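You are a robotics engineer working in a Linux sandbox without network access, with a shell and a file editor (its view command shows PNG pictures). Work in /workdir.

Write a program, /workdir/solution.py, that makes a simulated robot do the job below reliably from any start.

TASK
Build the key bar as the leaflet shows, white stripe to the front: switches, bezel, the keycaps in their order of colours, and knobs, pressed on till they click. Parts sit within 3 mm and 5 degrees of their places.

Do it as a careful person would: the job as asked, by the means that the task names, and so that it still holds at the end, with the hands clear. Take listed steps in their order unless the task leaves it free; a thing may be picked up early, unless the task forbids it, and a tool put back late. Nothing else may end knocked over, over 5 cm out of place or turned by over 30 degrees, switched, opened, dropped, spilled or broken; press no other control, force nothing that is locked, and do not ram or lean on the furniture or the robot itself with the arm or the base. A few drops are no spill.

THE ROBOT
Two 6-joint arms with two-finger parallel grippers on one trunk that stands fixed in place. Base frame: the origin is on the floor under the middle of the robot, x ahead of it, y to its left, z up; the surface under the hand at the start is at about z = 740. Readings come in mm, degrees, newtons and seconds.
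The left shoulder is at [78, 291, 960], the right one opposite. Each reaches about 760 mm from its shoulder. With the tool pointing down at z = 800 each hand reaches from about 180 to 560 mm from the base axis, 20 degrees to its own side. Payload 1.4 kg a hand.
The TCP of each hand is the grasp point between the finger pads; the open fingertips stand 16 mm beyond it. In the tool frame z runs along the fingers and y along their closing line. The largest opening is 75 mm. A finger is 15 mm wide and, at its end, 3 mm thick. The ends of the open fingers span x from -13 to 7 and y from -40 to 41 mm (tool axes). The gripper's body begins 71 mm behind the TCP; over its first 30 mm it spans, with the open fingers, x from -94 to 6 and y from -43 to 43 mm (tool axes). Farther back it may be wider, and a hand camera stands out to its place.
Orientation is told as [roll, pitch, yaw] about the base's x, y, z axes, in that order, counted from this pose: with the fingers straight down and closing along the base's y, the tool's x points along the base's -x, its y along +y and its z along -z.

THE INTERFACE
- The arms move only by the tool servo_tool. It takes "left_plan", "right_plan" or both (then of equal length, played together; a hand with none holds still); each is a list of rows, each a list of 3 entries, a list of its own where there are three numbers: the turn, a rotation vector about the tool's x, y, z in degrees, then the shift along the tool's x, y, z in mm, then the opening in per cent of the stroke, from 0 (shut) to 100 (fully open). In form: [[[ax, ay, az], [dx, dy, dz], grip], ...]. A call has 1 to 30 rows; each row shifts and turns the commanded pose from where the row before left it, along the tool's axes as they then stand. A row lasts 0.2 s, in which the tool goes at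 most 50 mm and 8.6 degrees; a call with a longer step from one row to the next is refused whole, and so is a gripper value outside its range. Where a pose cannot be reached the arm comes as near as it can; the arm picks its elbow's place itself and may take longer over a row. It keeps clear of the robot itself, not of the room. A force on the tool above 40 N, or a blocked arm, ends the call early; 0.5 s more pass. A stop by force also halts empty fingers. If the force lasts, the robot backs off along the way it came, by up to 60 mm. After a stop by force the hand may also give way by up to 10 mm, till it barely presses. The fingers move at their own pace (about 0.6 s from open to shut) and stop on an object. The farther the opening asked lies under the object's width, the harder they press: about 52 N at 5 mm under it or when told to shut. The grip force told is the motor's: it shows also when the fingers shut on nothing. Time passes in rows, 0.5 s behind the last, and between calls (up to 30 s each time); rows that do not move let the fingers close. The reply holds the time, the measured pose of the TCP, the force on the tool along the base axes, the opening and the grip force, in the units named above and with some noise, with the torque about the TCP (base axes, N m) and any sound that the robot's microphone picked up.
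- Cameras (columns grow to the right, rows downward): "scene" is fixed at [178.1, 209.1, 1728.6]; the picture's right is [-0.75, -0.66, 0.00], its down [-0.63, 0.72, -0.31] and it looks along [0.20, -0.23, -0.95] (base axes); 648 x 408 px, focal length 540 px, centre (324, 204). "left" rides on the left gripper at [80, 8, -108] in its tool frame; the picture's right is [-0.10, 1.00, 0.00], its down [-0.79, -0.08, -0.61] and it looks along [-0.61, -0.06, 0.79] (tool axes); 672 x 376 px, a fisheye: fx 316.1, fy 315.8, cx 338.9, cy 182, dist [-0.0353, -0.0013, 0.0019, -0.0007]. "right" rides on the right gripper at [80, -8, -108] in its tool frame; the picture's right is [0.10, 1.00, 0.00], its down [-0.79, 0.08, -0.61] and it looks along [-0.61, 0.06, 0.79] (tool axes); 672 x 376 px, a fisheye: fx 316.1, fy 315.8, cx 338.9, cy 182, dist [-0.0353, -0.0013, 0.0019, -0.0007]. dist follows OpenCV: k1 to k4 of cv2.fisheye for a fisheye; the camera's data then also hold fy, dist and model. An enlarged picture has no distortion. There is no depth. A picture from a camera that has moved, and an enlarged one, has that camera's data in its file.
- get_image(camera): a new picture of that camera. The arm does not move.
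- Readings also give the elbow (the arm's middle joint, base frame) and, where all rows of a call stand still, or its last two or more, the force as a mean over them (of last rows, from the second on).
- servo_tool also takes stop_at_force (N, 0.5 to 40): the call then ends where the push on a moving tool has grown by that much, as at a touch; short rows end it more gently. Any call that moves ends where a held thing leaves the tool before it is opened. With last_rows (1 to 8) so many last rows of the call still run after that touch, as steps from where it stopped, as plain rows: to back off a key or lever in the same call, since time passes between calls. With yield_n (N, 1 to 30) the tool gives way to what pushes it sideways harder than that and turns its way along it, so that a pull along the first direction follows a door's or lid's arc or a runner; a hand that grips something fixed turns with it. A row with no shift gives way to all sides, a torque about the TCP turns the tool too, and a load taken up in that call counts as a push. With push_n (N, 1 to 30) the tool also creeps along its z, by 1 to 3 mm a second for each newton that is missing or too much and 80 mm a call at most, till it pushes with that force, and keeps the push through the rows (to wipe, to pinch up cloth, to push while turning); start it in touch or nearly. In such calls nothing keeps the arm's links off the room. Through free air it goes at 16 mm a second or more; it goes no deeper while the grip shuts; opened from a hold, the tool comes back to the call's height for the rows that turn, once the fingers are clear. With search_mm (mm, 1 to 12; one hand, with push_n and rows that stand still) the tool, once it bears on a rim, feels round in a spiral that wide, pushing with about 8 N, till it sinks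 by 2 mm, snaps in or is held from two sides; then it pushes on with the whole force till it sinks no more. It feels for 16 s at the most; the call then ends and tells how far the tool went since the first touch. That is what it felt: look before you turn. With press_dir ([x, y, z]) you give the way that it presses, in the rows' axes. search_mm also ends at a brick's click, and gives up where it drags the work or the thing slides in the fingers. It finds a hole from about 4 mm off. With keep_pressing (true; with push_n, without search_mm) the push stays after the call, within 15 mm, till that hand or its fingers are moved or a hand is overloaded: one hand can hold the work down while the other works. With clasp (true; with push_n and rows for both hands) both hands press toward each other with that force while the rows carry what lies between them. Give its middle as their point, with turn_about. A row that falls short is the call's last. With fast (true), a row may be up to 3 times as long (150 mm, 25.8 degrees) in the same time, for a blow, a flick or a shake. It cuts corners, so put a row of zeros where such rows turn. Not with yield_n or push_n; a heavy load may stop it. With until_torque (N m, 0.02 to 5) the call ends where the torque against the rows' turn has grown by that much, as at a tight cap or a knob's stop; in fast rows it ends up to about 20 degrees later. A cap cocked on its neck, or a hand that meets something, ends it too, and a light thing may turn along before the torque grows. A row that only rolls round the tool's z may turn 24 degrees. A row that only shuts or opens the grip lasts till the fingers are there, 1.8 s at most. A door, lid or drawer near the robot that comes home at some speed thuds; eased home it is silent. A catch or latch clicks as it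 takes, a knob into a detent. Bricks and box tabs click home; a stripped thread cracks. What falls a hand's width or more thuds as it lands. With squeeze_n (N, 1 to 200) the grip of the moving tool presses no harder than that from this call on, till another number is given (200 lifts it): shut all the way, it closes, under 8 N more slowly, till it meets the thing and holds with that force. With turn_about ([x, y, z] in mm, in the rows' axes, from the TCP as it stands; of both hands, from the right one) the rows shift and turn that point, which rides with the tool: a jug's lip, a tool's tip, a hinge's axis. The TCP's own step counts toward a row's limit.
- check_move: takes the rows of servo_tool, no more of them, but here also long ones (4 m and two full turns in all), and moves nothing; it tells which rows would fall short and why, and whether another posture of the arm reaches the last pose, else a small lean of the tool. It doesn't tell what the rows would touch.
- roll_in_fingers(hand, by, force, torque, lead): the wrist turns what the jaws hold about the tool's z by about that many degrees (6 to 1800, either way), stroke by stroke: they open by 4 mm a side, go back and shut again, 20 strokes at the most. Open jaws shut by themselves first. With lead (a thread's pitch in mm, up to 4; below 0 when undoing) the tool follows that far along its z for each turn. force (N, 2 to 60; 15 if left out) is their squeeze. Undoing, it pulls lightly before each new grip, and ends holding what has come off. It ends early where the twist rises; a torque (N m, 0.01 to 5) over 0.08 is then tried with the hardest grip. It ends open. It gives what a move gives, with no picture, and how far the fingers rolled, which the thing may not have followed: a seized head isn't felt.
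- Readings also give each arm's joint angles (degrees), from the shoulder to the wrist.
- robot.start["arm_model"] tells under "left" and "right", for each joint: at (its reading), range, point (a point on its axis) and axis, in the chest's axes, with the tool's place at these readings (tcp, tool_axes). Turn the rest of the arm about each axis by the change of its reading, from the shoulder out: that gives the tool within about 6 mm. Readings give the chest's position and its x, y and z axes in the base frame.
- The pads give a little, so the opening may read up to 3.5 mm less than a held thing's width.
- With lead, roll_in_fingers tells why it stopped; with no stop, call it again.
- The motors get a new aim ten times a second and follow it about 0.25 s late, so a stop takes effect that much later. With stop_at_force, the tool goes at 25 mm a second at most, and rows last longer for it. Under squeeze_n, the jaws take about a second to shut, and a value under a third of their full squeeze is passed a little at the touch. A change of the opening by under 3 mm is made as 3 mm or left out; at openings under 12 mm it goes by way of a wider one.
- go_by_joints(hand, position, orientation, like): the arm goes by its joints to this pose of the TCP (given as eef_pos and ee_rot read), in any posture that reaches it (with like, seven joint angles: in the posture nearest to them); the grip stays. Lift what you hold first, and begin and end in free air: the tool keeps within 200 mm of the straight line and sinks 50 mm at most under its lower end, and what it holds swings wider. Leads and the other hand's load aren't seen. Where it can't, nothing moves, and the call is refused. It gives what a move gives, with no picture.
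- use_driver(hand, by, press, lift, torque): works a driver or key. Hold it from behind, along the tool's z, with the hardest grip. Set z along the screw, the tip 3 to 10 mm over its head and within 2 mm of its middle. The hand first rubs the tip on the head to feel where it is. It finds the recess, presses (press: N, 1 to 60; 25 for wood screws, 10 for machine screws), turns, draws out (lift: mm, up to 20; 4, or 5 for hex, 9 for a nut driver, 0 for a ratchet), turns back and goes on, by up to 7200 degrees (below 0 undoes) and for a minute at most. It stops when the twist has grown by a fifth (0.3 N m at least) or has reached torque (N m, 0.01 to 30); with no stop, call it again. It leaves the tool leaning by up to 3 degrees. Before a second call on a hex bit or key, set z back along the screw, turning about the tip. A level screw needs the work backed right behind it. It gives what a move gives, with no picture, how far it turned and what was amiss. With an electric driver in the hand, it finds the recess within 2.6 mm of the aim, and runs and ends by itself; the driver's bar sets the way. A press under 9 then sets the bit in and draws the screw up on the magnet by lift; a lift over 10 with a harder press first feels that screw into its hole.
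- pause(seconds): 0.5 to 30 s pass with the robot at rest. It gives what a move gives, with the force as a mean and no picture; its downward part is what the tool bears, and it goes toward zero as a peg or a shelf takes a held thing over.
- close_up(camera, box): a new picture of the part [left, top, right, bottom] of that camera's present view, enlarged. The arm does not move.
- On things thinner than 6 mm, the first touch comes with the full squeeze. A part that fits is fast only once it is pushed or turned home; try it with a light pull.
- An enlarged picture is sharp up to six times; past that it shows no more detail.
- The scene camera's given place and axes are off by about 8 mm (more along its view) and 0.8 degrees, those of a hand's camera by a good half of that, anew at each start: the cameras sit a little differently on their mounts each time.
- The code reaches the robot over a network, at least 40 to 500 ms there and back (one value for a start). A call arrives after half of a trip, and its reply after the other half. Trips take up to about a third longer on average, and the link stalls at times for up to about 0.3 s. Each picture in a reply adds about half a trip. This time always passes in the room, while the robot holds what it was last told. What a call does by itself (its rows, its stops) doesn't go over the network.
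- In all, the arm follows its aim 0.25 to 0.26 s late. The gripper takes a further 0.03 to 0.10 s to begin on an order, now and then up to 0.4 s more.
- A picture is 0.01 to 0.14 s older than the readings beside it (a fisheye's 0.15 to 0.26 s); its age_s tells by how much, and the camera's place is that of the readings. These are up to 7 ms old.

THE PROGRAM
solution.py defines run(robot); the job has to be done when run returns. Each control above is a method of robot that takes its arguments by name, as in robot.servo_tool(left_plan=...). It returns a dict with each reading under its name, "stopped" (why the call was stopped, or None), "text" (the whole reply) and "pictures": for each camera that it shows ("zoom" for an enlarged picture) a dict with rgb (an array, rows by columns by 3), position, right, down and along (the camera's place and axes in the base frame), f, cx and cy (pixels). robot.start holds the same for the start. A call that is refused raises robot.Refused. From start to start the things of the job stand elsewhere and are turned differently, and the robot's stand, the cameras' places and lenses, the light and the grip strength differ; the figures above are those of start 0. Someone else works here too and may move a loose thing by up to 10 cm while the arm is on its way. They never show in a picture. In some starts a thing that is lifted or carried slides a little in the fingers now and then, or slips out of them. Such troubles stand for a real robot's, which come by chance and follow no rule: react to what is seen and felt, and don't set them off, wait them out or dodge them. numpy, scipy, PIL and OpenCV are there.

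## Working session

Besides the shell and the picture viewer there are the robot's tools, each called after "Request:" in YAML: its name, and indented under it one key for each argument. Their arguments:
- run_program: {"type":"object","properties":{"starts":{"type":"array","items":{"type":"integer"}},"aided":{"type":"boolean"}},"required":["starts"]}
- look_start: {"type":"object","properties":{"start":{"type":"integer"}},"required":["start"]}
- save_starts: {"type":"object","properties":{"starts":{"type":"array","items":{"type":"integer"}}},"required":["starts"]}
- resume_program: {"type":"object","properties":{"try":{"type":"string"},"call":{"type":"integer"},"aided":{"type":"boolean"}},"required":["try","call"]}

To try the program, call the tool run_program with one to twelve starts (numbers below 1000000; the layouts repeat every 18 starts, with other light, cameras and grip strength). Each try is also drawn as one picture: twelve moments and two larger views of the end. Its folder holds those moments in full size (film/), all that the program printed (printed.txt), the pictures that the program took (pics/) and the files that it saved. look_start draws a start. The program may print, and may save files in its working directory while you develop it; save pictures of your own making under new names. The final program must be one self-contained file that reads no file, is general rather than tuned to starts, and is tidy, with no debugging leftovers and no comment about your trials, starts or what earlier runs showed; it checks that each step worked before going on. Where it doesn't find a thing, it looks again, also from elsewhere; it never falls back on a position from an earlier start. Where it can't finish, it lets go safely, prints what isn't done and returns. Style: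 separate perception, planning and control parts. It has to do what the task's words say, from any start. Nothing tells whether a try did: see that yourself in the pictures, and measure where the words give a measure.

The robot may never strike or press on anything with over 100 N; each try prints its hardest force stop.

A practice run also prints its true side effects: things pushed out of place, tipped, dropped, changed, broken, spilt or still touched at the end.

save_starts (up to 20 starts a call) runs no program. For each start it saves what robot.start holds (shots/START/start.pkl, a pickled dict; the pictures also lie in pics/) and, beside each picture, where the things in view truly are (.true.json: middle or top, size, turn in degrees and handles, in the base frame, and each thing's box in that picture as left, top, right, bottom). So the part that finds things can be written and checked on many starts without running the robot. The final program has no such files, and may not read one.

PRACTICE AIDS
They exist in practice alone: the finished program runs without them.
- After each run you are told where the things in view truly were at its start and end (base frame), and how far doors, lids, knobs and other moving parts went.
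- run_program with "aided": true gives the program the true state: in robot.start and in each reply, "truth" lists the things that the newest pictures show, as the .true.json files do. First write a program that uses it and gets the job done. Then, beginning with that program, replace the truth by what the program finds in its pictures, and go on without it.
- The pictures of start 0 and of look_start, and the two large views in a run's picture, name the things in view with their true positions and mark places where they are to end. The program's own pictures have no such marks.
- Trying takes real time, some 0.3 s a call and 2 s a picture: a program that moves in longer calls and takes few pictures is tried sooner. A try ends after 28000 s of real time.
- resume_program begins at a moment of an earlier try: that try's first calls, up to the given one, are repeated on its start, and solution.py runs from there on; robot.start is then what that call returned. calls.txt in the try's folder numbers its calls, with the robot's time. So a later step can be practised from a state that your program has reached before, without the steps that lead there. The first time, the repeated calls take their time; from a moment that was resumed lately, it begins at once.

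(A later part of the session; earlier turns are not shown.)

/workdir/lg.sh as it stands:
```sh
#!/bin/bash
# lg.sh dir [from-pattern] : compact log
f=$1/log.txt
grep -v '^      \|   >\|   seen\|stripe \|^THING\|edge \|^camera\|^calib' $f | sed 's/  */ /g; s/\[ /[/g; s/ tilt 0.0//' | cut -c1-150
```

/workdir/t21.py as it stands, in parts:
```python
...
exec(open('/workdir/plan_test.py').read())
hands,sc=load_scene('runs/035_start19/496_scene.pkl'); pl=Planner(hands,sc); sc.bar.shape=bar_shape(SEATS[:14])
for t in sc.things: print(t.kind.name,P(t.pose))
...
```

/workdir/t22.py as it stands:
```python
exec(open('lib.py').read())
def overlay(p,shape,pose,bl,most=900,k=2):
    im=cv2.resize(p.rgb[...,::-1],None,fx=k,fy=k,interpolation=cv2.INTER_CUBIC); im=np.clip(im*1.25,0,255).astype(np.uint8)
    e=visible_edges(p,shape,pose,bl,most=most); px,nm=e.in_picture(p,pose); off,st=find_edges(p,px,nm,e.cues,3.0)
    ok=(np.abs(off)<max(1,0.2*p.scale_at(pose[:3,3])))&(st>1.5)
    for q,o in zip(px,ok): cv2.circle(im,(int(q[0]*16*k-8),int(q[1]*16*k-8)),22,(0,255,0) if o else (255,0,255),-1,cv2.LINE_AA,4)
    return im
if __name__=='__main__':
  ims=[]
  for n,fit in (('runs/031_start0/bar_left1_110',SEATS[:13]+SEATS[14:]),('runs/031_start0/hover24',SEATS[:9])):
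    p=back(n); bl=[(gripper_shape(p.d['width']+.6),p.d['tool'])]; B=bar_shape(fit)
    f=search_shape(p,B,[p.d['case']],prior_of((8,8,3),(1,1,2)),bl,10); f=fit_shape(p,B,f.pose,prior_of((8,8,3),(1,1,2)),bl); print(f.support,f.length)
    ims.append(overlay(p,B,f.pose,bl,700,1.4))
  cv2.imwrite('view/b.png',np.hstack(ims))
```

```bash
cd /workdir && cat lib.py && ls runs | tail -8 && ./lg.sh runs/035_start19 | head -230
```

```text
import pickle, sys, time, os, json, glob
exec(open('/workdir/devhooks.py').read())
for _f in sorted(glob.glob('/workdir/src/*.py')):
    exec(compile(open(_f).read(),_f,'exec'))
np.set_printoptions(precision=2,suppress=True,linewidth=170)
def back(name):
    d=pickle.load(open(name+'.pkl','rb')); T=d['pose']
    p=Picture(dict(rgb=d['rgb'],f=d['f'][0],fy=d['f'][1],cx=d['c'][0],cy=d['c'][1],dist=d['dist'],position=T[:3,3],right=T[:3,0],down=T[:3,1],along=T[:3,2])); p.d=d; return p
def truth(start):
    out=[]
    for f in sorted(glob.glob(f'/workdir/shots/{start%18}/pics/*.true.json')):
        d=json.load(open(f)); d=d if isinstance(d,list) else d['things']
        for t in d:
            if not any(t['name']==o['name'] and t['centre']==o['centre'] for o in out): out.append(t)
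    return out
def true_pose(t):
    z=dict(case=760,bezel=753,switch=752,keycap=740,knob=740)[t['name'].split()[-1]]
    return make_pose((*t['centre'][:2],z),(0,0,t['yaw']))
031_start0
032_start5
033_start5
033_start9
034_start1
035_start19
035_start5
035_start9
work spot [350. -10. 760.] yaw -90.0 11.8 stay inf
PLAN 0.0 last [350. -10. 760.] yaw -90.0
TAKE case [387.25 -58.38 760. ] yaw -100.4 right x 0 tilt 0 joints [40.55 51.36 83.7 45.65 89.5 -39.01]
 located case [-1.9 3.26 0.08 -0.32 -0.02 0.18] 0.95 764
 located case [0.06 -0.67 0.1 -0.1 -0.26 -0.07] 0.95 626
 pick miss [-0.16 -0.29 2.56 -0.16 0.03 0.43] [0.45 0.48 -1.73]
 located case [0.56 -0.94 -0.01 -0.06 -0.03 -0.23] 0.93 610
 pick miss [-1. 1.13 1.35 -0.09 -0.09 0.66] [0.6 0.23 -2.6 ]
 held [-0.6 -0.04 0.38 -0. -0.04 -0.34] 0.92 552 
 held [-0.6 -0.05 0.38 -0.06 -0.06 -0.33] 0.93 556 
 set down [-2.76 -0.06 0.66 0.12 0.29 0.27] -0.8
 located case [-1.06 0.21 1.15 -0.54 -0.29 0.04] 0.92 744
SEAT 0 switch 92.8
PLAN 0.0 last [345.91 37.78 760.7 ] yaw -89.7 tilt 0.6
TAKE switch [465.8 150.89 752.3 ] yaw 33.4 left x 0 tilt 0 joints [16. 55.28 74.75 51.13 90.12 49.38]
 located switch [-3.21 -2.69 -1.46 -0.25 0.55 -0.2 ] 0.9 125
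 located switch [0.3 0.32 0.96 -0.16 -0.26 -0.18] 0.91 131
 pick miss [0.5 2.12 2.36 -0.02 -0.32 0.14] [0.01 -1.68 -2.16]
 located switch [-0.85 0.53 0.18 -0.31 0.03 -0.14] 0.91 133
 pick miss [-0.58 -1.26 0.79 0.02 -0.19 -0.11] [0.68 -0.93 -2.79]
 held [0.61 -0.05 0.38 0.29 1.52 -0.1 ] 0.79 65 
 located case [-1.69 -1.95 -0.36 0.38 0.16 -0.22] 0.91 577
 held [0.64 -0.06 0.45 0.35 0.89 -0.26] 0.68 56 
 bar 0.91 322 SIGHT [-4.25 0.96 40.37 0.2 -0.36 0.02] [0. 0. 0.]
 held [0.73 -0.1 0.46 0.02 0.21 -0.22] 0.65 53 
 bar 0.88 272 SIGHT [0.06 0.92 6.1 -0.37 -0.76 -0.4 ] [0.22 -0.71 0. ]
 farther 0.94
 held [0.75 -0.07 0.45 0.18 0.15 -0.14] 0.77 49 
 bar 0.93 252 SIGHT [-0.21 -0.09 1.55 -0.56 -0.56 0.65] [0.21 -0.91 0. ]
 held [0.76 -0.08 0.43 0.14 0.43 -0.18] 1.0 63 
 bar 0.93 251 SIGHT [-0.17 -0.02 0.6 -0.64 -0.38 0.6 ] [0.21 -0.91 0. ]
 inspect switch [-0.25 0. 0.98 0.05 0.53 0.77] 0.92 130 bar 0.92
SEAT 1 switch 130.4
PLAN 0.0 last [344.28 18.19 760.31] yaw 90.3 tilt 0.6
TAKE switch [446.82 182.58 752.3 ] yaw 123.4 left x 0 tilt 0 joints [20.99 50.93 83.14 47.09 90.03 -35.59]
 located switch [-2.64 0.42 -0.51 0.53 -0.06 -0.23] 0.9 126
 located switch [-0.24 -2.35 0.29 -0.34 -0.01 -0.31] 0.89 129
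 pick miss [2.43 2.94 -0.26 -0.45 -0.21 0.48] [-0.62 -1.64 -2.81]
 located switch [-0.79 0.6 -0.03 0.16 0.02 0.09] 0.9 130
 pick miss [0.72 -1.08 -0.4 -0.32 -0.02 -0.21] [-0.69 -1.28 -2.53]
 held [0.36 0.05 -0.29 -0.15 -0.28 0.01] 0.73 68 
 located case [0.38 -0.41 0.39 0.1 0.18 -0.04] 0.91 626
 held [0.36 0.06 -0.21 -0.22 -0. -0.05] 0.73 68 
 bar 0.9 287 SIGHT [-1.04 -2.88 38.96 0.06 0.03 -0.39] [0.21 -0.91 0. ]
 held [0.31 0.04 -0.15 -0.27 0.43 0.17] 0.7 65 
 bar 0.87 292 SIGHT [2.1 0.02 5.78 0.27 -0.57 -0.21] [-0.27 -0.13 0. ]
 farther 0.65
 held [0.32 0.07 -0.13 -0.05 0.45 0.05] 0.67 63 
 bar 0.89 260 SIGHT [0.96 -0.9 4.9 -0.11 -0.31 -0.29] [-0.36 0.36 0. ]
 farther 0.56
 held [0.34 0.05 -0.07 -0.2 0.43 0.09] 0.81 61 
 bar 0.93 279 SIGHT [-0.4 0.2 1.46 0. -0.34 0.05] [-0.3 0.15 0. ]
 held [0.39 0.03 0.08 -0.15 0.4 0.19] 1.0 76 
 bar 0.94 279 SIGHT [-0.24 0.02 0.55 -0.07 -0.45 0.16] [-0.3 0.15 0. ]
 inspect switch [-0.3 0.06 0.7 0.56 0.36 0.18] 0.91 127 bar 0.93
SEAT 2 switch 161.4
PLAN 0.0 last [344.61 0.19 760.32] yaw -179.6 tilt 0.3
TAKE switch [425.91 212.97 752.3 ] yaw -146.7 left x 0 tilt 0 joints [18.09 45.2 94.01 41.94 90.09 -38.58]
 located switch [-1.91 0.73 -0.52 0.58 -0. -0.01] 0.9 126
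 located switch [-1.13 -1.6 -0.02 -0.11 -0.05 -0.17] 0.91 133
 pick miss [0.34 2.67 0.51 -0.1 -0.12 0.3 ] [-0.06 -1.82 -2.85]
 located switch [0.75 0.68 0.4 -0.23 0.29 -0.15] 0.9 131
 pick miss [-0.03 -0.77 -0.91 -0.09 -0.12 0.05] [-0.55 -1.86 -2.52]
 held [0.07 -0.33 -0.25 -0.4 0.29 0.02] 0.74 67 
 located case [-0.85 -1.68 0.02 -0.1 0.2 -0.24] 0.88 658
 held [0.08 -0.33 -0.08 0.31 0.22 -0.18] 0.76 70 
 bar 0.88 321 SIGHT [-1.28 1.12 42.95 0.41 -0.6 -0.35] [-0.3 0.15 0. ]
 held [0.09 -0.32 -0.08 0.26 0.12 -0.07] 0.66 60 
 bar 0.89 319 SIGHT [-0.94 1.47 5.73 -0.03 -0.37 -0.3 ] [-0.28 -1.1 0. ]
 farther 0.61
 held [0.07 -0.29 -0.12 0.27 0.31 -0.01] 0.69 61 
 bar 0.88 294 SIGHT [-0.18 0.79 4.5 0.19 -0.43 0.28] [-0.58 -1.26 0. ]
 farther 0.19
 held [0.08 -0.34 -0.06 0.27 0.17 -0.14] 0.8 60 
 bar 0.92 301 SIGHT [-0.11 -0.22 1.63 0.17 -0.1 -0.1 ] [-0.28 -1.29 0. ]
 held [0.08 -0.35 0.01 0.18 0.03 0.07] 1.0 61 
 bar 0.92 301 SIGHT [-0.28 -0.01 0.68 0.2 -0.07 0.08] [-0.28 -1.29 0. ]
 inspect switch [-0.21 0.04 0.56 0.53 0.34 0.2 ] 0.91 126 bar 0.94
SEAT 3 switch 193.8
PLAN 0.0 last [344.56 -18.68 760.15] yaw -179.7 tilt 0.2
TAKE switch [394.38 192.37 752.3 ] yaw -146.7 left x 0 tilt 0 joints [22.43 41.23 101.42 38.5 90. -34.29]
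 located switch [-2.6 0.25 0.08 0.6 -0.1 0.39] 0.9 125
 located switch [-0.56 -1.28 0.14 -0.21 0.09 -0.27] 0.92 133
 pick miss [-0.9 1.4 -0.88 0.07 0.15 -0.37] [0.41 -1.65 -2.04]
 held [0.08 -0.57 -0.44 -0.28 0.02 0.33] 0.71 58 
 located case [-1.58 -1.69 0.11 0.03 -0.02 -0.23] 0.88 687
 held [0.08 -0.6 -0.23 0.38 -0.06 0.26] 0.73 59 
 bar 0.85 303 SIGHT [-0.98 2.35 42.95 -0.03 -0.69 -0. ] [-0.28 -1.29 0. ]
 held [0.06 -0.6 -0.22 0.39 0.05 0.37] 0.77 49 
 bar 0.93 311 SIGHT [-0.5 0.16 1.81 -0.37 -0.44 -0.13] [-0.03 -1.8 0. ]
 held [0.09 -0.58 -0.22 0.01 0.09 0.76] 1.0 49 
 bar 0.93 310 SIGHT [-0.34 -0.01 0.72 -0.26 -0.16 0.22] [-0.03 -1.8 0. ]
 inspect switch [-0.26 0.04 0.61 0.39 0.35 -0.13] 0.91 127 bar 0.9
SEAT 4 switch 217.2
PLAN 0.0 last [343.39 -38.01 760.12] yaw -89.8 tilt 0.4
TAKE switch [411.16 159.86 752.3 ] yaw 33.2 left x 0 tilt 0 joints [16.92 44.4 95.52 41.24 90.1 50.07]
 located switch [-0.13 1.01 -0.31 -0.37 0.39 0.48] 0.9 125
 located switch [-0.41 -0.39 0.12 -0.33 -0.14 -0.26] 0.91 132
 pick miss [1.11 -0.79 -0.63 -0.06 -0.03 -0.24] [-0.3 -1.09 -1.7 ]
 held [-0.01 -0.08 -0.16 0.26 0.23 0.42] 0.72 65 
 located case [-0.36 -1.79 -0.12 -0.22 0.13 -0.1 ] 0.84 695
 held [-0.05 -0.1 -0.26 0.19 0.99 0.07] 0.76 70 
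 bar 0.89 277 SIGHT [-3.07 0.77 43.56 0.02 1.09 -0.19] [-0.03 -1.8 0. ]
 held [-0.04 -0.11 -0.05 0.1 0.19 0.01] 0.66 61 
 bar 0.89 285 SIGHT [-0.45 1.89 5.99 0.55 -0.46 -0.53] [-0.41 -2.82 0. ]
 farther 0.83
 held [-0.02 -0.09 -0.07 0.17 0.13 -0.06] 0.66 61 
 bar 0.89 252 SIGHT [2.11 -1. 5.26 0.45 -0.21 -0.07] [-0.94 -1.98 0. ]
 farther 1.05
 held [-0.03 -0.09 -0.06 0.18 0.23 -0.09] 0.66 61 
 bar 0.91 270 SIGHT [1.24 -1.68 5.15 0.31 0.12 -0.09] [-0.89 -1.13 0. ]
 farther 1.18
 held [-0.02 -0.09 -0.07 0.17 0.18 -0.1 ] 0.67 62 
 bar 0.91 277 SIGHT [1.29 -1.13 4.68 0.24 0.09 -0.01] [-1.01 -0.25 0. ]
 farther 0.91
 held [-0. -0.09 -0.07 0.21 0.13 -0.05] 0.68 63 
 bar 0.9 272 SIGHT [0.76 0.77 4.53 0.57 -0.26 0.22] [-1.42 -0.47 0. ]
 farther 0.52
 held [-0.04 -0.08 -0.03 0.24 0.16 -0.11] 0.8 60 
 bar 0.93 277 SIGHT [-0.46 -0.03 1.69 0.45 -0.01 0.16] [-1.44 -0.76 0. ]
 held [-0.08 -0.09 0.03 0.18 0.28 -0.09] 1.0 75 
 bar 0.93 271 SIGHT [-0.34 -0.05 0.66 0.47 -0. 0.17] [-1.44 -0.76 0. ]
 inspect switch [-0.42 -0.01 0.89 -0.28 0.5 0.23] 0.99 139 bar 0.97
SEAT 5 switch 261.8
PLAN 0.1 last [344.68 -56.92 760.39] yaw -179.6 tilt 0.3
TAKE switch [430.89 129.67 752.3 ] yaw -147.0 left x 0 tilt 0 joints [28.08 52.43 80.24 48.47 89.89 -28.88]
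 located switch [0.2 2.12 -0.43 0.58 -0.13 0.83] 0.9 125
 located switch [0.03 -0.99 0.59 -0.3 -0.04 -0.12] 0.89 129
 pick miss [0.31 -0.4 -0.6 -0.14 -0.33 -0.41] [-0.94 -0.36 -1.69]
 held [0.04 -0.36 -0.36 -0.68 -0.11 -0.57] 0.75 71 
 located case [-1.78 -1.25 -0. 0.12 0.04 -0.27] 0.86 654
 held [0.05 -0.39 -0.36 -0.84 -0.1 -0.42] 0.76 71 
 bar 0.86 235 SIGHT [-1.47 3.7 42.98 0.25 -0.17 0.14] [-1.44 -0.76 0. ]
 held [0.02 -0.32 -0.24 0.09 0.24 -0.19] 0.68 63 
 bar 0.92 286 SIGHT [-0.94 1.04 5.45 0.5 -1.03 0.01] [-1.36 -1.82 0. ]
 farther 0.38
 held [0.04 -0.35 -0.19 -0.05 -0.04 -0.27] 0.65 61 
 bar 0.92 287 SIGHT [-1.56 -1.45 5.43 -0.47 -0.05 -0.22] [0.08 -1.32 0. ]
 farther 0.74
 held [0.02 -0.31 -0.21 0.09 0.3 -0.06] 0.68 62 
 bar 0.9 269 SIGHT [2.26 1. 5.17 0.25 -0.74 -0.06] [-1.42 -1.33 0. ]
 farther 0.88
 held [0.03 -0.33 -0.16 0.12 0.18 -0. ] 0.78 58 
 bar 0.88 268 SIGHT [0.13 -0.18 1.28 0.14 -0.53 -0.07] [-1.5 -1.41 0. ]
 held [0.04 -0.32 -0.12 -0.14 0.09 0.13] 0.97 58 
 bar 0.9 286 SIGHT [0.05 -0.02 0.15 0.12 -0.2 0.05] [-1.5 -1.41 0. ]
 inspect switch [-0.3 0.06 0.72 0.49 0.22 0.02] 0.9 127 bar 0.92
SEAT 6 bezel 294.2
PLAN 5.0 stage [446. -46. 740.] yaw 90.0
TAKE bezel [530.97 -18.99 752.6 ] yaw 97.0 right x -80.3 tilt 20 joints [23.59 59.42 65.78 36.38 95.34 15.71]
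 located bezel [-2.43 3.02 0.95 -0.12 -0.27 0.03] 0.79 532
 located bezel [-0.03 0.15 0.42 0.16 -0.04 -0.08] 0.76 458
 pick miss [0.77 -1.68 1.86 0.43 -0.02 0.19] [0.59 1.24 -4.09]
 located bezel [-0.24 -0.09 0.54 0.07 0.07 0.34] 0.77 442
 pick miss [1.04 0.26 -0.32 0.55 -0.41 0.09] [-0.33 1.35 -4.27]
 held [0.01 0.26 -0.38 0.22 0.33 0.09] 0.84 460 
 held [0.02 0.22 -0.37 0.15 0.19 0.21] 0.83 458 
 set down [0.17 -1.87 0.81 0.03 0.01 -0.18] 4.2
 located bezel [2.15 -0.89 1.66 -0.07 -0.21 -0.52] 0.99 702
PLAN 0.0 last [342.82 -9.14 760.04] yaw 90.3 tilt 0.3
TAKE bezel [448.32 -48.75 741.66] yaw 89.3 tilt 0.2 right x 0 tilt 0 joints [37.58 63.17 61.24 56.32 89.54 -51.72]
 located bezel [-4.12 -0.78 -0.74 -0.43 -0.2 0.48] 0.9 643
 located bezel [0.19 0.36 -0.43 -0.13 0. -0.15] 0.91 564
 pick miss [-0.64 -0.82 -0.18 0.33 0.13 0.05] [0.06 1.38 -3.87]
 held [0.19 -0.02 0.17 0.02 0.06 -0.05] 0.91 524 
 located case [2.79 1.4 2. -0.25 0.02 0.09] 0.82 871
 held [0.22 -0.07 0.09 0.25 -0.02 0.01] 0.93 537 
 bar 0.86 824 SIGHT [5.44 -62.81 35.05 -0.35 -0.15 -0.2 ] [1.87 -0.17 -0.43]
 held [0. -0.03 0.24 -0.02 0.3 0. ] 0.78 449 
 bar 0.71 526 SIGHT [-0.84 0.02 13.46 0.08 0.03 -0.19] [1.74 -0.05 -0.43]
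 held [0.04 -0. 0.27 -0.51 0.61 -0.02] 0.93 500 
 bar 0.76 583 SIGHT [0.19 -0.48 -0.07 0.52 -0.52 -0.05] [1.74 -0.05 -0.43]
 inspect bezel [0.28 -0.41 0.38 0.23 -0.66 0.01] 0.92 626 bar 0.74
SEAT 7 red keycap 345.1
PLAN 0.0 last [345.96 38.89 767.56] yaw 0.4 tilt 0.3
TAKE red keycap [476.11 -346.24 740. ] yaw -170.4 right x 0 tilt 0 joints [-11.62 50.27 86.98 43.55 90.26 68.76]
 located red keycap [3.13 0.56 -0.99 -0.16 -0.16 -0.54] 1.0 81
 located red keycap [-0.02 2.23 0.18 0.28 0.36 0.21] 0.99 86
 pick miss [-0.12 -3.11 -0.61 -0.18 -0.12 -0.3 ] [0.06 1.99 -3.59]
 located red keycap [-0.47 0.56 -0.08 0.29 -0.11 0.1 ] 1.0 88
 pick miss [-1.26 -0.12 -0.6 -0.12 0.09 0. ] [1.22 1.84 -3.14]
 held [-0. 1.09 0.42 -1.42 -0.32 -0.32] 1.0 45 SLID
 located case [-1.83 0.76 0.71 -0.1 0.18 0.37] 0.69 796
 held [-0.01 0.07 -0.19 0.03 -0.31 -0.16] 0.88 39 
 bar 0.71 309 SIGHT [7.47 -4.61 34.51 -0.12 -1.32 -0.63] [1.74 -0.05 -0.43]
 held [-0.01 0.02 -0.12 -0.11 -0.17 -0.09] 0.93 42 
 bar 0.65 298 SIGHT [-0.6 0.09 1.03 0.7 -0.56 -0.09] [1.68 0.23 -0.43]
 held [-0.02 -0.08 0.05 -0.08 -0.51 -0.17] 0.96 43 
 bar 0.71 321 SIGHT [-0.1 0.16 -0.06 1.18 -0.73 0.15] [1.68 0.23 -0.43]
 inspect red keycap [0.62 0.25 1.99 1.12 -0.01 0.43] 1.0 82 bar 0.77
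SEAT 8 orange keycap 381.4
PLAN 0.0 last [344.56 19.69 766.66] yaw 91.0 tilt 0.6
TAKE orange keycap [529.95 -310.42 740. ] yaw -91.7 right x 0 tilt 0 joints [-6.32 58.48 70.92 51.42 90.18 85.42]
 located orange keycap [-0.17 1.35 -1.34 -0.25 0.14 -0.1 ] 1.0 80
 located orange keycap [0.18 3.13 0.08 0.41 0.08 0.22] 1.0 87
 pick miss [0.07 -2.45 -0.46 -0.33 -0.08 0.12] [1.04 1.46 -2.9 ]
 located orange keycap [-0.38 -0.33 -0.04 0.34 -0.15 0.02] 0.99 87
 pick miss [0.07 0.74 1.1 -0.35 -0.29 0.4 ] [1.2 1.25 -3.59]
 held [0.5 0.03 0.55 0.07 0.68 -0.48] 0.99 39 
 located case [-0.06 1.35 1.57 -0.1 0.15 -0.16] 0.74 854
 held [0.6 0.01 0.23 0.32 0.62 -0.82] 0.78 31 
 bar 0.71 338 SIGHT [2.74 -2.91 35.78 -1.02 -0.75 -0.15] [1.68 0.23 -0.43]
 held [0.42 0.01 0.63 0.03 0.63 -0.46] 0.95 38 
 bar 0.69 272 SIGHT [-0.42 0.09 0.33 0.38 0.11 -0.08] [1.88 0.94 -0.43]
 held [0.38 0.07 0.69 -0.15 0.62 0.05] 0.92 37 
 bar 0.69 265 SIGHT [-0.43 0.02 -0.61 0.9 -0.04 0.28] [1.88 0.94 -0.43]
 inspect orange keycap [0.55 0.08 1.68 0.76 1.69 0.43] 0.95 77 bar 0.65
SEAT 9 yellow keycap 418.1
PLAN 0.0 last [344.64 1.02 767.33] yaw -178.7 tilt 1.7
TAKE yellow keycap [284.17 -83.85 740. ] yaw -178.2 left x 0 tilt 0 joints [62.39 62.41 63.32 55.16 89.27 -25.85]
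 located yellow keycap [-6.23 -1.8 -0.49 -0.16 -0.22 -0.07] 1.0 82
 located yellow keycap [-0.09 0.62 0.46 0.14 -0.04 -0.02] 0.98 86
 pick miss [0.84 0.36 0.24 -0.06 -0.22 0.08] [-0.65 -1.13 -2.14]
 held [0.09 -0.53 -0.03 0.14 0.22 0.41] 0.91 41 
 located case [-0.23 -1.23 0.88 0.21 -0.18 -0.92] 0.77 693
 held [0.15 -0.4 -0.24 0.11 0.04 0.3 ] 0.98 44 
 bar 0.52 296 SIGHT [-5.95 1.14 38.37 -0.36 0.72 0.75] [-1.5 -1.41 0. ]
 held [0.09 -0.6 0.03 -0.02 0.1 0.46] 1.0 31 
 bar 0.67 373 SIGHT [-2.36 0.42 12.87 0.41 -0.01 0.02] [-0.6 -1.58 0. ]
 held [-0. -0.43 -0.07 0.14 0.75 0.79] 1.0 24 
 bar 0.67 353 SIGHT [0.55 -0.09 0.87 0.74 -0.07 -0.02] [-0.58 -1.46 0. ]
 held [0.07 -0.35 -0.1 0.23 0.61 0.36] 1.0 21 
 bar 0.73 369 SIGHT [0.48 0.09 -0.52 0.75 -0.2 -0.34] [-0.58 -1.46 0. ]
 inspect yellow keycap [-0.41 0.36 0.9 1.31 -0.67 -0.14] 1.0 58 bar 0.63
SEAT 10 green keycap 450.8
PLAN 0.0 last [343.09 -19.03 767.18] yaw -89.3 tilt 1.4
TAKE green keycap [454.15 -209.88 740. ] yaw -112.3 right x 0 tilt 0 joints [18.13 50.32 86.92 43.6 89.8 -49.56]
 located green keycap [-0.98 2.29 -0.52 0.02 -0.09 0.47] 1.0 82
 located green keycap [0.01 -0.08 0.16 -0.43 0.2 -0.26] 0.99 86
 pick miss [1.02 1.1 -0.45 -0.02 0.21 0.4 ] [0.43 0.76 -3.4 ]
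```

```bash
cd /workdir && ./lg.sh runs/035_start19 | sed -n 230,400p | grep -v 'pick miss\|located .*keycap' | cut -c1-120
```

```text
 held [0.3 -0. 0.15 0.56 -0.15 -0.55] 1.0 47 
 located case [2.15 0.41 1.11 -0.66 0.24 -0.14] 0.76 789
 held [0.42 -0.02 0.29 0.48 -0.29 -0.44] 1.0 47 
 bar 0.66 346 SIGHT [-0.08 -4.26 40.18 0.91 0.45 0.11] [1.88 0.94 -0.43]
 held [0.21 -0.01 -0.01 0.58 0.06 -0.59] 0.98 46 
 bar 0.69 318 SIGHT [-0.96 0.07 2.24 -0.13 -0.3 0.29] [1.45 1. -0.43]
 inspect green keycap [0.53 0.01 2.68 0.94 -0.51 0.47] 1.0 81 bar 0.63
 located case [-3.85 -20.36 0.91 0.28 -0.11 -0.3 ] 0.74 604
 inspect green keycap [0.26 -0.62 1.01 -1.15 -0.09 0.24] 0.86 33 bar 0.71
 inspect green keycap [-0.12 0.98 1.41 -0. -0.03 -0.25] 0.5 24 bar 0.62
SETBACK the green keycap is not on its seat
work spot [346.81 -7.19 760. ] yaw -89.7 3.6 stay 3.6
SEAT 10 green keycap 633.1
 located case [-3.96 -3.34 0.81 -0.29 0.72 -0.05] 0.79 669
 inspect green keycap [-0.13 0.1 1.84 1.46 -0.53 0.94] 1.0 58 bar 0.63
 inspect green keycap [-0.62 0.12 1.26 1. -0.52 0.69] 1.0 57 bar 0.75
SEAT 11 blue keycap 652.4
PLAN 0.0 last [343.04 -39.07 767.56] yaw -89.8 tilt 0.8
TAKE blue keycap [401.78 -225.27 740. ] yaw 151.3 right x 0 tilt 0 joints [8.43 41.95 103.07 35.82 89.95 37.15]
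 held [0.03 -0.02 0.03 -0.14 -0.19 -0.21] 1.0 39 
 located case [2.1 1.42 0.66 -0.54 0.1 0.41] 0.71 741
 held [0.34 0.01 -0.29 0.01 0.14 -0.18] 1.0 42 
 bar 0.74 424 SIGHT [1.43 -1.77 38.39 0.02 1.01 -0.36] [1.45 1. -0.43]
 held [0.2 -0.03 -0.46 -0.43 0.44 -0.11] 1.0 42 
 bar 0.77 279 SIGHT [-0.73 -0.29 0.41 -1.29 0.6 -0.2 ] [0.71 0.76 -0.43]
 held [0.27 -0.03 -0.37 -0.2 0.39 -0.58] 1.0 41 
 bar 0.66 224 SIGHT [-0.21 0.16 -0.12 -0.21 -0.17 -0.53] [0.71 0.76 -0.43]
 inspect blue keycap [0.04 0.21 0.28 1.35 0.13 -0.33] 1.0 81 bar 0.76
SEAT 12 white keycap 681.9
PLAN 0.0 last [346.38 -56.25 767.54] yaw 90.4 tilt 1.1
TAKE white keycap [320.97 -240.58 740. ] yaw -87.3 right x 0 tilt 0 joints [3.91 23.52 136.7 20.62 90.03 91.21]
 held [-0.13 0.02 -0.32 0.01 -0.23 -0.63] 0.9 40 
 located case [-0.37 -0.29 0.73 -0.36 -0.05 0.15] 0.72 619
 held [-0.25 0.2 0.15 0.23 0.11 0.93] 0.58 28 
 bar 0.73 350 SIGHT [-0.78 -1.84 40.6 -0.12 -0.09 1.28] [0.71 0.76 -0.43]
 held [-0.31 0.07 0.07 0.12 0.1 -0.01] 0.44 20 
 bar 0.86 308 SIGHT [-0.01 -1.75 4.58 0.07 -0.04 -0.67] [1.12 0.69 -0.43]
 farther 0.56
 held [-0.47 -0.01 0.26 0.04 0.18 -0.42] 0.72 32 
 bar 0.84 295 SIGHT [-0.48 -0.08 0.81 0.43 0.03 -0.32] [0.78 -0.25 -0.43]
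 held [-0.55 0.03 0.29 -0.28 0.18 -0.55] 0.74 33 
 bar 0.83 253 SIGHT [-0.28 0.14 -0.28 0.89 -0.03 -0.41] [0.78 -0.25 -0.43]
 inspect white keycap [0.49 0.17 1.3 0.49 1.63 0.02] 0.91 74 bar 0.83
SEAT 13 knob 719.5
PLAN 0.7 last [345.99 71.58 766.69] yaw -119.5 tilt 1.4
TAKE knob [476.39 -247.65 740. ] yaw -178.7 right x 0 tilt 0 joints [11.02 54.53 78.09 48.24 89.91 -35.26]
 located knob [-0.89 -0.6 -0.01 -0.34 -0.17 -9.26] 0.95 144
 located knob [-0.06 -0.23 0.49 0.31 0.09 0.98] 0.88 136
 held [-0.04 -0.03 -0.22 0.34 0.04 0.14] 0.82 87 
 located case [-3.08 -1.38 0. -0.23 -0.08 0.16] 0.7 398
 held [-0.04 -0.04 -0.25 0.33 0.01 0.15] 0.79 84 
 bar 0.76 151 SIGHT [-3.94 2.63 41.31 0.92 0.36 0.26] [0.78 -0.25 -0.43]
 held [-0.03 0. -0.19 0.4 0.07 0.09] 0.73 77 
 bar 0.77 220 SIGHT [0.35 0.86 9.62 -0.59 0.02 0.12] [0.06 -0.14 -1.9 ]
 farther -0.56
 held [0.05 0.07 -0.03 0.32 0.07 0.12] 0.65 69 
 bar 0.88 270 SIGHT [0.5 0.36 3.09 -0.66 0.57 -0.04] [0.31 0.21 -1.9 ]
 held [0.03 0.13 0.02 0.52 0.15 0.05] 0.75 80 
 bar 0.89 298 SIGHT [0.26 0.41 0.91 -0.91 0.42 0.26] [0.31 0.21 -1.9 ]
 inspect knob [0.36 0.13 0.52 -0. -0.75 0.93] 0.77 117 bar 0.83
SEAT 14 knob 749.8
PLAN 0.0 last [344.74 -89.23 768.22] yaw -14.2 tilt 0.6
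TAKE knob [538.9 -235.08 740. ] yaw 179.7 right x 0 tilt 0 joints [3.04 63.12 61.16 56.56 90.04 78.29]
 located knob [-2.08 2.46 -0.33 -0.07 -0.1 9.96] 0.96 144
 located knob [-0.32 2.36 1.09 -0.04 0.11 -1.54] 0.92 141
 located knob [-0.16 0.22 -0.41 0.1 -0.02 -0.53] 0.91 140
 held [-0.13 0.42 -0.15 -0.13 -0.07 -0.14] 0.8 85 
 located case [3.34 2.04 -0.25 -0.19 0.08 -0.42] 0.72 483
 held [-0.08 0.41 -0.1 -0.08 -0.17 -0.17] 0.74 79 
 bar 0.69 266 SIGHT [0.52 -6.37 37.86 -0.06 -0.43 0.51] [0.31 0.21 -1.9 ]
 held [-0.08 0.35 0.05 -0.13 -0.14 -0.04] 0.71 75 
 bar 0.64 166 SIGHT [-0.78 -1.57 10.62 -0.44 -0.03 0.58] [0.11 -0.98 -1.9 ]
 farther 0.26
 held [-0.05 0.31 0.09 -0.35 -0.25 -0.2 ] 0.68 72 
 bar 0.61 232 SIGHT [-0.1 -0.2 10.36 -0.08 0.26 0.24] [0.12 -1.4 -1.9 ]
 farther 0.31
 held [-0.01 0.21 0.1 -0.85 0.08 -0.1 ] 0.14 12 
SETBACK the knob does not sit in the fingers as it should
 held [-1.1 -0.11 1.18 0.29 -0.11 -0.14] 0.2 24 SLID
work spot [347.09 -7.56 760. ] yaw -90.0 3.0 stay 3.0
SEAT 14 knob 890.0
 located case [-0.57 -0.9 0.95 -0.3 0.43 0.36] 0.65 305
 inspect knob [-0.24 -0.14 2.42 0.14 -0.13 -0.01] 0.04 6 bar 0.65
SETBACK no way was found to move the knob
work spot [347.52 -13.09 760. ] yaw -90.2 3.0 stay 3.0
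SEAT 14 knob 981.3
 located case [-0.81 4.72 0.84 -0.2 0.16 0.58] 0.62 298
 inspect knob [-0.18 0.11 1.81 -0.07 -0.07 -0.01] 0.02 3 bar 0.66
SETBACK no way was found to move the knob
```

```bash
cd /workdir && ./lg.sh runs/034_start1 | grep -v 'pick miss\|located switch\|held' | cut -c1-120 | sed -n 55,130p
```

```text
SEAT 0 switch 414.4
PLAN 0.0 last [351.72 38.28 761.25] yaw 89.6 tilt 0.2
TAKE switch [465.64 152.04 752.3 ] yaw 123.3 left x 0 tilt 0 joints [23.61 56.98 71.27 52.99 89.9 -33.11]
 located case [-0.51 -2.62 -0.38 -0.16 0.21 -0.29] 0.95 568
 bar 0.91 281 SIGHT [-3.67 -0.58 38.62 0.4 0.31 0.11] [-0.81 -0.67 -1.65]
 bar 0.94 315 SIGHT [0.76 1.49 6.06 0.75 -0.37 -0.51] [-1.56 -1.25 -1.65]
 bar 0.93 319 SIGHT [0.72 0.9 5.49 0.61 -0.25 -0.69] [-2.13 -1.31 -1.65]
 bar 0.95 270 SIGHT [-0.32 -0.15 2.04 0.58 -0.4 -0.21] [-1.87 -1.43 -1.65]
 bar 0.95 261 SIGHT [-0.48 0.04 1.08 0.64 -0.19 -0.25] [-1.87 -1.43 -1.65]
 inspect switch [-0.36 -0.03 1.12 -0.13 0.53 -0.34] 0.99 140 bar 0.92
SEAT 1 switch 442.0
PLAN 0.0 last [352.12 18.97 760.1 ] yaw -90.4 tilt 0.2
TAKE switch [415.17 162.3 752.3 ] yaw 33.5 left x 0 tilt 0 joints [16.36 44.7 94.73 41.83 90.06 49.9 ]
 located case [-1.56 -2.68 0.46 0.05 0.08 -0.3 ] 0.92 694
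 bar 0.92 382 SIGHT [-5.62 0.69 34.19 -0.3 0.99 0.13] [-1.87 -1.43 -1.65]
 bar 0.9 316 SIGHT [-0.04 -0.49 6.61 0.51 -1.36 -0.57] [-1.21 -1.83 -1.65]
 bar 0.91 308 SIGHT [-0.32 -0.47 6.41 0.43 -2.42 -0.69] [-1.21 -1.83 -1.65]
 bar 0.9 315 SIGHT [-0.97 0.48 6.01 0.53 -0.61 0.4 ] [-0.87 -1.15 -1.65]
 bar 0.9 324 SIGHT [0.96 0.89 6.78 0.24 -0.36 -0.1 ] [-1.64 -1.08 -1.65]
 bar 0.89 294 SIGHT [0.92 0. 6.72 0.24 -0.52 -0.36] [-2.2 -0.88 -1.65]
 bar 0.92 303 SIGHT [-1.1 -1.57 7.44 0.53 0.19 -0.59] [-0.71 -0.9 -1.65]
 bar 0.9 309 SIGHT [1.13 0.47 6.76 0.73 -0.75 -0.45] [-1.52 -0.8 -1.65]
 bar 0.89 303 SIGHT [1.08 0.67 6.75 0.54 -0.53 -0.66] [-2.18 -0.56 -1.65]
 bar 0.93 311 SIGHT [-0.32 -0.69 6.66 0.7 -0.29 -0.51] [-1.69 -0.57 -1.65]
 bar 0.9 307 SIGHT [0.75 0.57 6.72 0.54 -0.56 -0.44] [-2.18 -0.93 -1.65]
 bar 0.92 306 SIGHT [-0.97 -0.44 6.04 0.41 -0.56 -0.85] [-1.84 -0.9 -1.65]
 bar 0.92 323 SIGHT [-0.16 0.5 6.72 0.85 -0.57 -0.15] [-1.75 -0.86 -1.65]
 bar 0.9 326 SIGHT [-0.24 0.57 6.6 0.69 -0.95 -0.02] [-1.75 -0.86 -1.65]
 bar 0.94 285 SIGHT [-1.6 0.06 3.06 0.28 -0.84 -0.2 ] [-1.15 -1.08 -1.65]
 bar 0.95 285 SIGHT [-1.29 0.06 1.77 0.2 -0.16 -0.51] [-1.15 -1.08 -1.65]
 inspect switch [-0.57 -0. 1.14 -0.31 -0.06 -0.62] 0.99 140 bar 0.95
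SEAT 2 switch 517.6
PLAN 0.0 last [351.97 -0.48 760. ] yaw 179.6 tilt 0.3
TAKE switch [447.03 183.38 752.3 ] yaw -146.5 left x 0 tilt 0 joints [20.82 50.68 83.42 47.15 89.96 -35.7 ]
 located case [-1.61 -1.27 0.27 -0.02 -0.14 -0.22] 0.93 725
 bar 0.88 332 SIGHT [-0.89 1.8 41.14 0.15 -0.86 0.02] [-1.15 -1.08 -1.65]
 bar 0.93 317 SIGHT [-0.43 0.2 1.98 0.06 -0.77 -0.23] [-0.86 -1.79 -1.65]
 bar 0.94 321 SIGHT [-0.56 0.04 0.94 0.09 -0.37 -0.3 ] [-0.86 -1.79 -1.65]
 inspect switch [-0.46 0. 0.91 -0.39 0.4 -0.63] 0.99 140 bar 0.97
SEAT 3 switch 539.7
PLAN 0.0 last [350.71 -20.12 760.13] yaw 89.4 tilt 0.4
TAKE switch [394.48 192.5 752.3 ] yaw 123.4 left x 0 tilt 0 joints [22.33 41.01 101.59 38.65 89.93 -34.23]
 located case [-1.04 -0.35 0.1 -0.08 0.04 -0.06] 0.92 723
 bar 0.91 309 SIGHT [-0.18 1.03 39.01 0.26 -1.2 -0.65] [-0.86 -1.79 -1.65]
 bar 0.94 295 SIGHT [-0.5 0.05 2.05 -0.24 -0.6 -0.07] [-0.94 -1.82 -1.65]
 bar 0.94 305 SIGHT [-0.6 -0.01 1. -0.17 -0.32 -0.07] [-0.94 -1.82 -1.65]
 inspect switch [-0.48 -0.01 0.93 -0.41 0.24 -0.13] 0.99 141 bar 0.98
SEAT 4 switch 561.7
PLAN 0.0 last [350.41 -38.53 760.08] yaw 179.5 tilt 0.4
TAKE switch [432.44 130.17 752.3 ] yaw -146.9 left x 0 tilt 0 joints [27.89 52.41 80.07 48.75 89.81 -29.04]
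 located case [-0.88 -0.93 0.14 -0.1 0.02 -0.09] 0.9 766
 bar 0.93 304 SIGHT [-2.22 0.49 40.72 0.37 0.45 -0.36] [-0.94 -1.82 -1.65]
 bar 0.95 297 SIGHT [-0.85 0.11 2.33 0.61 -1.45 -0.6 ] [-0.65 -1.83 -1.65]
 bar 0.96 308 SIGHT [-0.77 0.04 1.18 0.48 -0.6 -0.65] [-0.65 -1.83 -1.65]
 inspect switch [-0.54 -0.01 1.01 -0.25 0.08 -0.68] 0.99 141 bar 0.96
SEAT 5 switch 582.0
PLAN 0.2 last [350.12 -58.18 760.11] yaw -90.5 tilt 0.4
TAKE switch [425.57 215.1 752.3 ] yaw 33.4 left x 0 tilt 0 joints [8.82 44.46 95.16 41.63 90.22 42.17]
 located case [-1.3 -0.49 0.06 -0.07 0.09 -0.16] 0.9 693
 bar 0.92 240 SIGHT [-0.94 3.26 40.77 -0.02 0. -0.01] [-0.65 -1.83 -1.65]
 bar 0.97 296 SIGHT [-0.38 0.1 1.95 0.45 -1.11 -0.46] [-0.43 -2.05 -1.65]
 bar 0.96 302 SIGHT [-0.4 0.02 0.77 0.15 -0.47 -0.46] [-0.43 -2.05 -1.65]
 inspect switch [-0.48 -0.02 1. -0.32 0.39 -0.39] 0.99 139 bar 0.91
SEAT 6 bezel 609.5
PLAN 5.0 stage [446. -46. 740.] yaw 90.0
TAKE bezel [530.29 -20.84 752.6 ] yaw 97.0 right x -80.3 tilt 20 joints [23.35 59.05 66.29 36.14 95.29 15.5 ]
 located bezel [-2.6 5.95 0.74 -0.1 -0.22 -0.02] 0.79 517
 located bezel [0.89 -0.94 1.04 0.21 -0.14 -0.19] 0.76 447
 set down [-2.35 0.53 1.45 0.19 0.6 0.23] 7.1
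 located bezel [0.87 1.19 1.97 0.08 -0.25 -0.25] 0.99 700
PLAN 0.0 last [349.47 -11.14 760.49] yaw 89.3 tilt 0.6
TAKE bezel [444.54 -44.28 741.97] yaw 90.0 tilt 0.3 right x 0 tilt 0 joints [38.2 62.87 61.55 56.23 89.58 -51.78]
 located bezel [-3.78 -2.02 -1.39 -0.96 -0.22 0.28] 0.91 627
 located bezel [0.7 -0.64 0.1 0.03 -0.09 -0.21] 0.89 571
 located case [0.63 3.11 1.65 -0.36 0.06 0.4 ] 0.82 903
 bar 0.83 817 SIGHT [3.53 -62.05 35.57 -0.17 0.09 0.08] [2.58 -1.9 -1.81]
```

```bash
cd /workdir && cp -r src src_ctx5 && cat t23.py && cat t21.py && ls runs/035_start19/*.pkl | wc -l && ls runs/035_start19/*locate.pkl runs/035_start19/*seen.pkl | tr '\n' ' ' | sed 's#runs/035_start19/##g'; nproc; free -g | head -2
```

```text
__name__='x'
exec(open('t22.py').read())
def blockers_of(p):
    out=[]
    for solids,T in p.d['blockers']: s=Shape(); s.solids=solids; out.append((s,T))
    return out
ims=[]
for n in sorted(glob.glob('runs/035_start19/*_seen.pkl')):
    p=back(n[:-4]); pose,size,sup,kinds=p.d['patch']
    if kinds[0]!='case': continue
    k=int(n.split('/')[-1][:3]); fitted=SEATS[:11] if k<350 else SEATS[:14]; bl=blockers_of(p); B=bar_shape(fitted)
    res=[]
    for flip in (0,180):
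        patch=Patch(pose@turn(z=flip),size,sup,[CASE]); t=time.time()
        f=try_as(p,patch,Thing(CASE,B,pose,TABLE),[0],bl); res.append(f)
    f=max(res,key=lambda f:f.merit); print(k,size.round(),[(round(r.support,2),round(r.length)) for r in res],P(f.pose),round(p.scale_at(f.pose[:3,3]),1))
    if len(ims)<6 and k%3==0: ims.append(overlay(p,B,f.pose,bl,900,0.93))
cv2.imwrite('view/b.png',np.vstack([np.hstack(ims[:3]),np.hstack(ims[3:6])]))
__name__='x'
exec(open('/workdir/plan_test.py').read())
hands,sc=load_scene('runs/035_start19/496_scene.pkl'); pl=Planner(hands,sc); sc.bar.shape=bar_shape(SEATS[:14])
for t in sc.things: print(t.kind.name,P(t.pose))
k=sc.loose[0]; print(k.pose, k.frame)
G=pl.grips_for(k); print([(g.hand.side[0],g.tilt,round(g.cost,1)) for g in G])
mv=pl.staging_moves(k,G,sc.bar.pose@SEATS[14].pose,sc.bar.pose); print(sorted(round(m.cost,1) for m in mv)[:10])
for g in G:
    tool=inverse(k.pose)@k.frame@g.pose
    print(g.hand.side,g.tilt,[ (round(tilt_of(lying(k.shape,(0,a,0))@tool@POINTING_DOWN)),round(carry(lying(k.shape,(0,a,0))@tool,gripper_points(g.opening))[:,2].min(),1)) for a in (0,12,24,32)])
173
081_seen.pkl 209_locate.pkl 255_seen.pkl 259_seen.pkl 264_seen.pkl 267_seen.pkl 269_seen.pkl 273_seen.pkl 282_seen.pkl 285_seen.pkl 288_seen.pkl 290_seen.pkl 291_seen.pkl 295_seen.pkl 296_seen.pkl 297_seen.pkl 302_seen.pkl 304_seen.pkl 307_seen.pkl 310_seen.pkl 311_seen.pkl 315_seen.pkl 318_seen.pkl 322_seen.pkl 323_seen.pkl 325_seen.pkl 326_seen.pkl 330_seen.pkl 334_seen.pkl 338_seen.pkl 339_seen.pkl 342_seen.pkl 401_seen.pkl 403_seen.pkl 407_seen.pkl 410_seen.pkl 412_seen.pkl 414_seen.pkl 416_seen.pkl 418_seen.pkl 424_seen.pkl 426_seen.pkl 427_seen.pkl 428_seen.pkl 430_seen.pkl 432_seen.pkl 433_seen.pkl 435_seen.pkl 439_seen.pkl 440_seen.pkl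 443_seen.pkl 448_locate.pkl 451_seen.pkl 453_seen.pkl 455_seen.pkl 458_seen.pkl 461_seen.pkl 463_seen.pkl 465_seen.pkl 467_seen.pkl 472_seen.pkl 476_seen.pkl 478_seen.pkl 480_seen.pkl 483_seen.pkl 485_seen.pkl 487_seen.pkl 489_seen.pkl 493_seen.pkl 497_locate.pkl 2
               total        used        free      shared  buff/cache   available
Mem:               3           0           3           0           0           3
```

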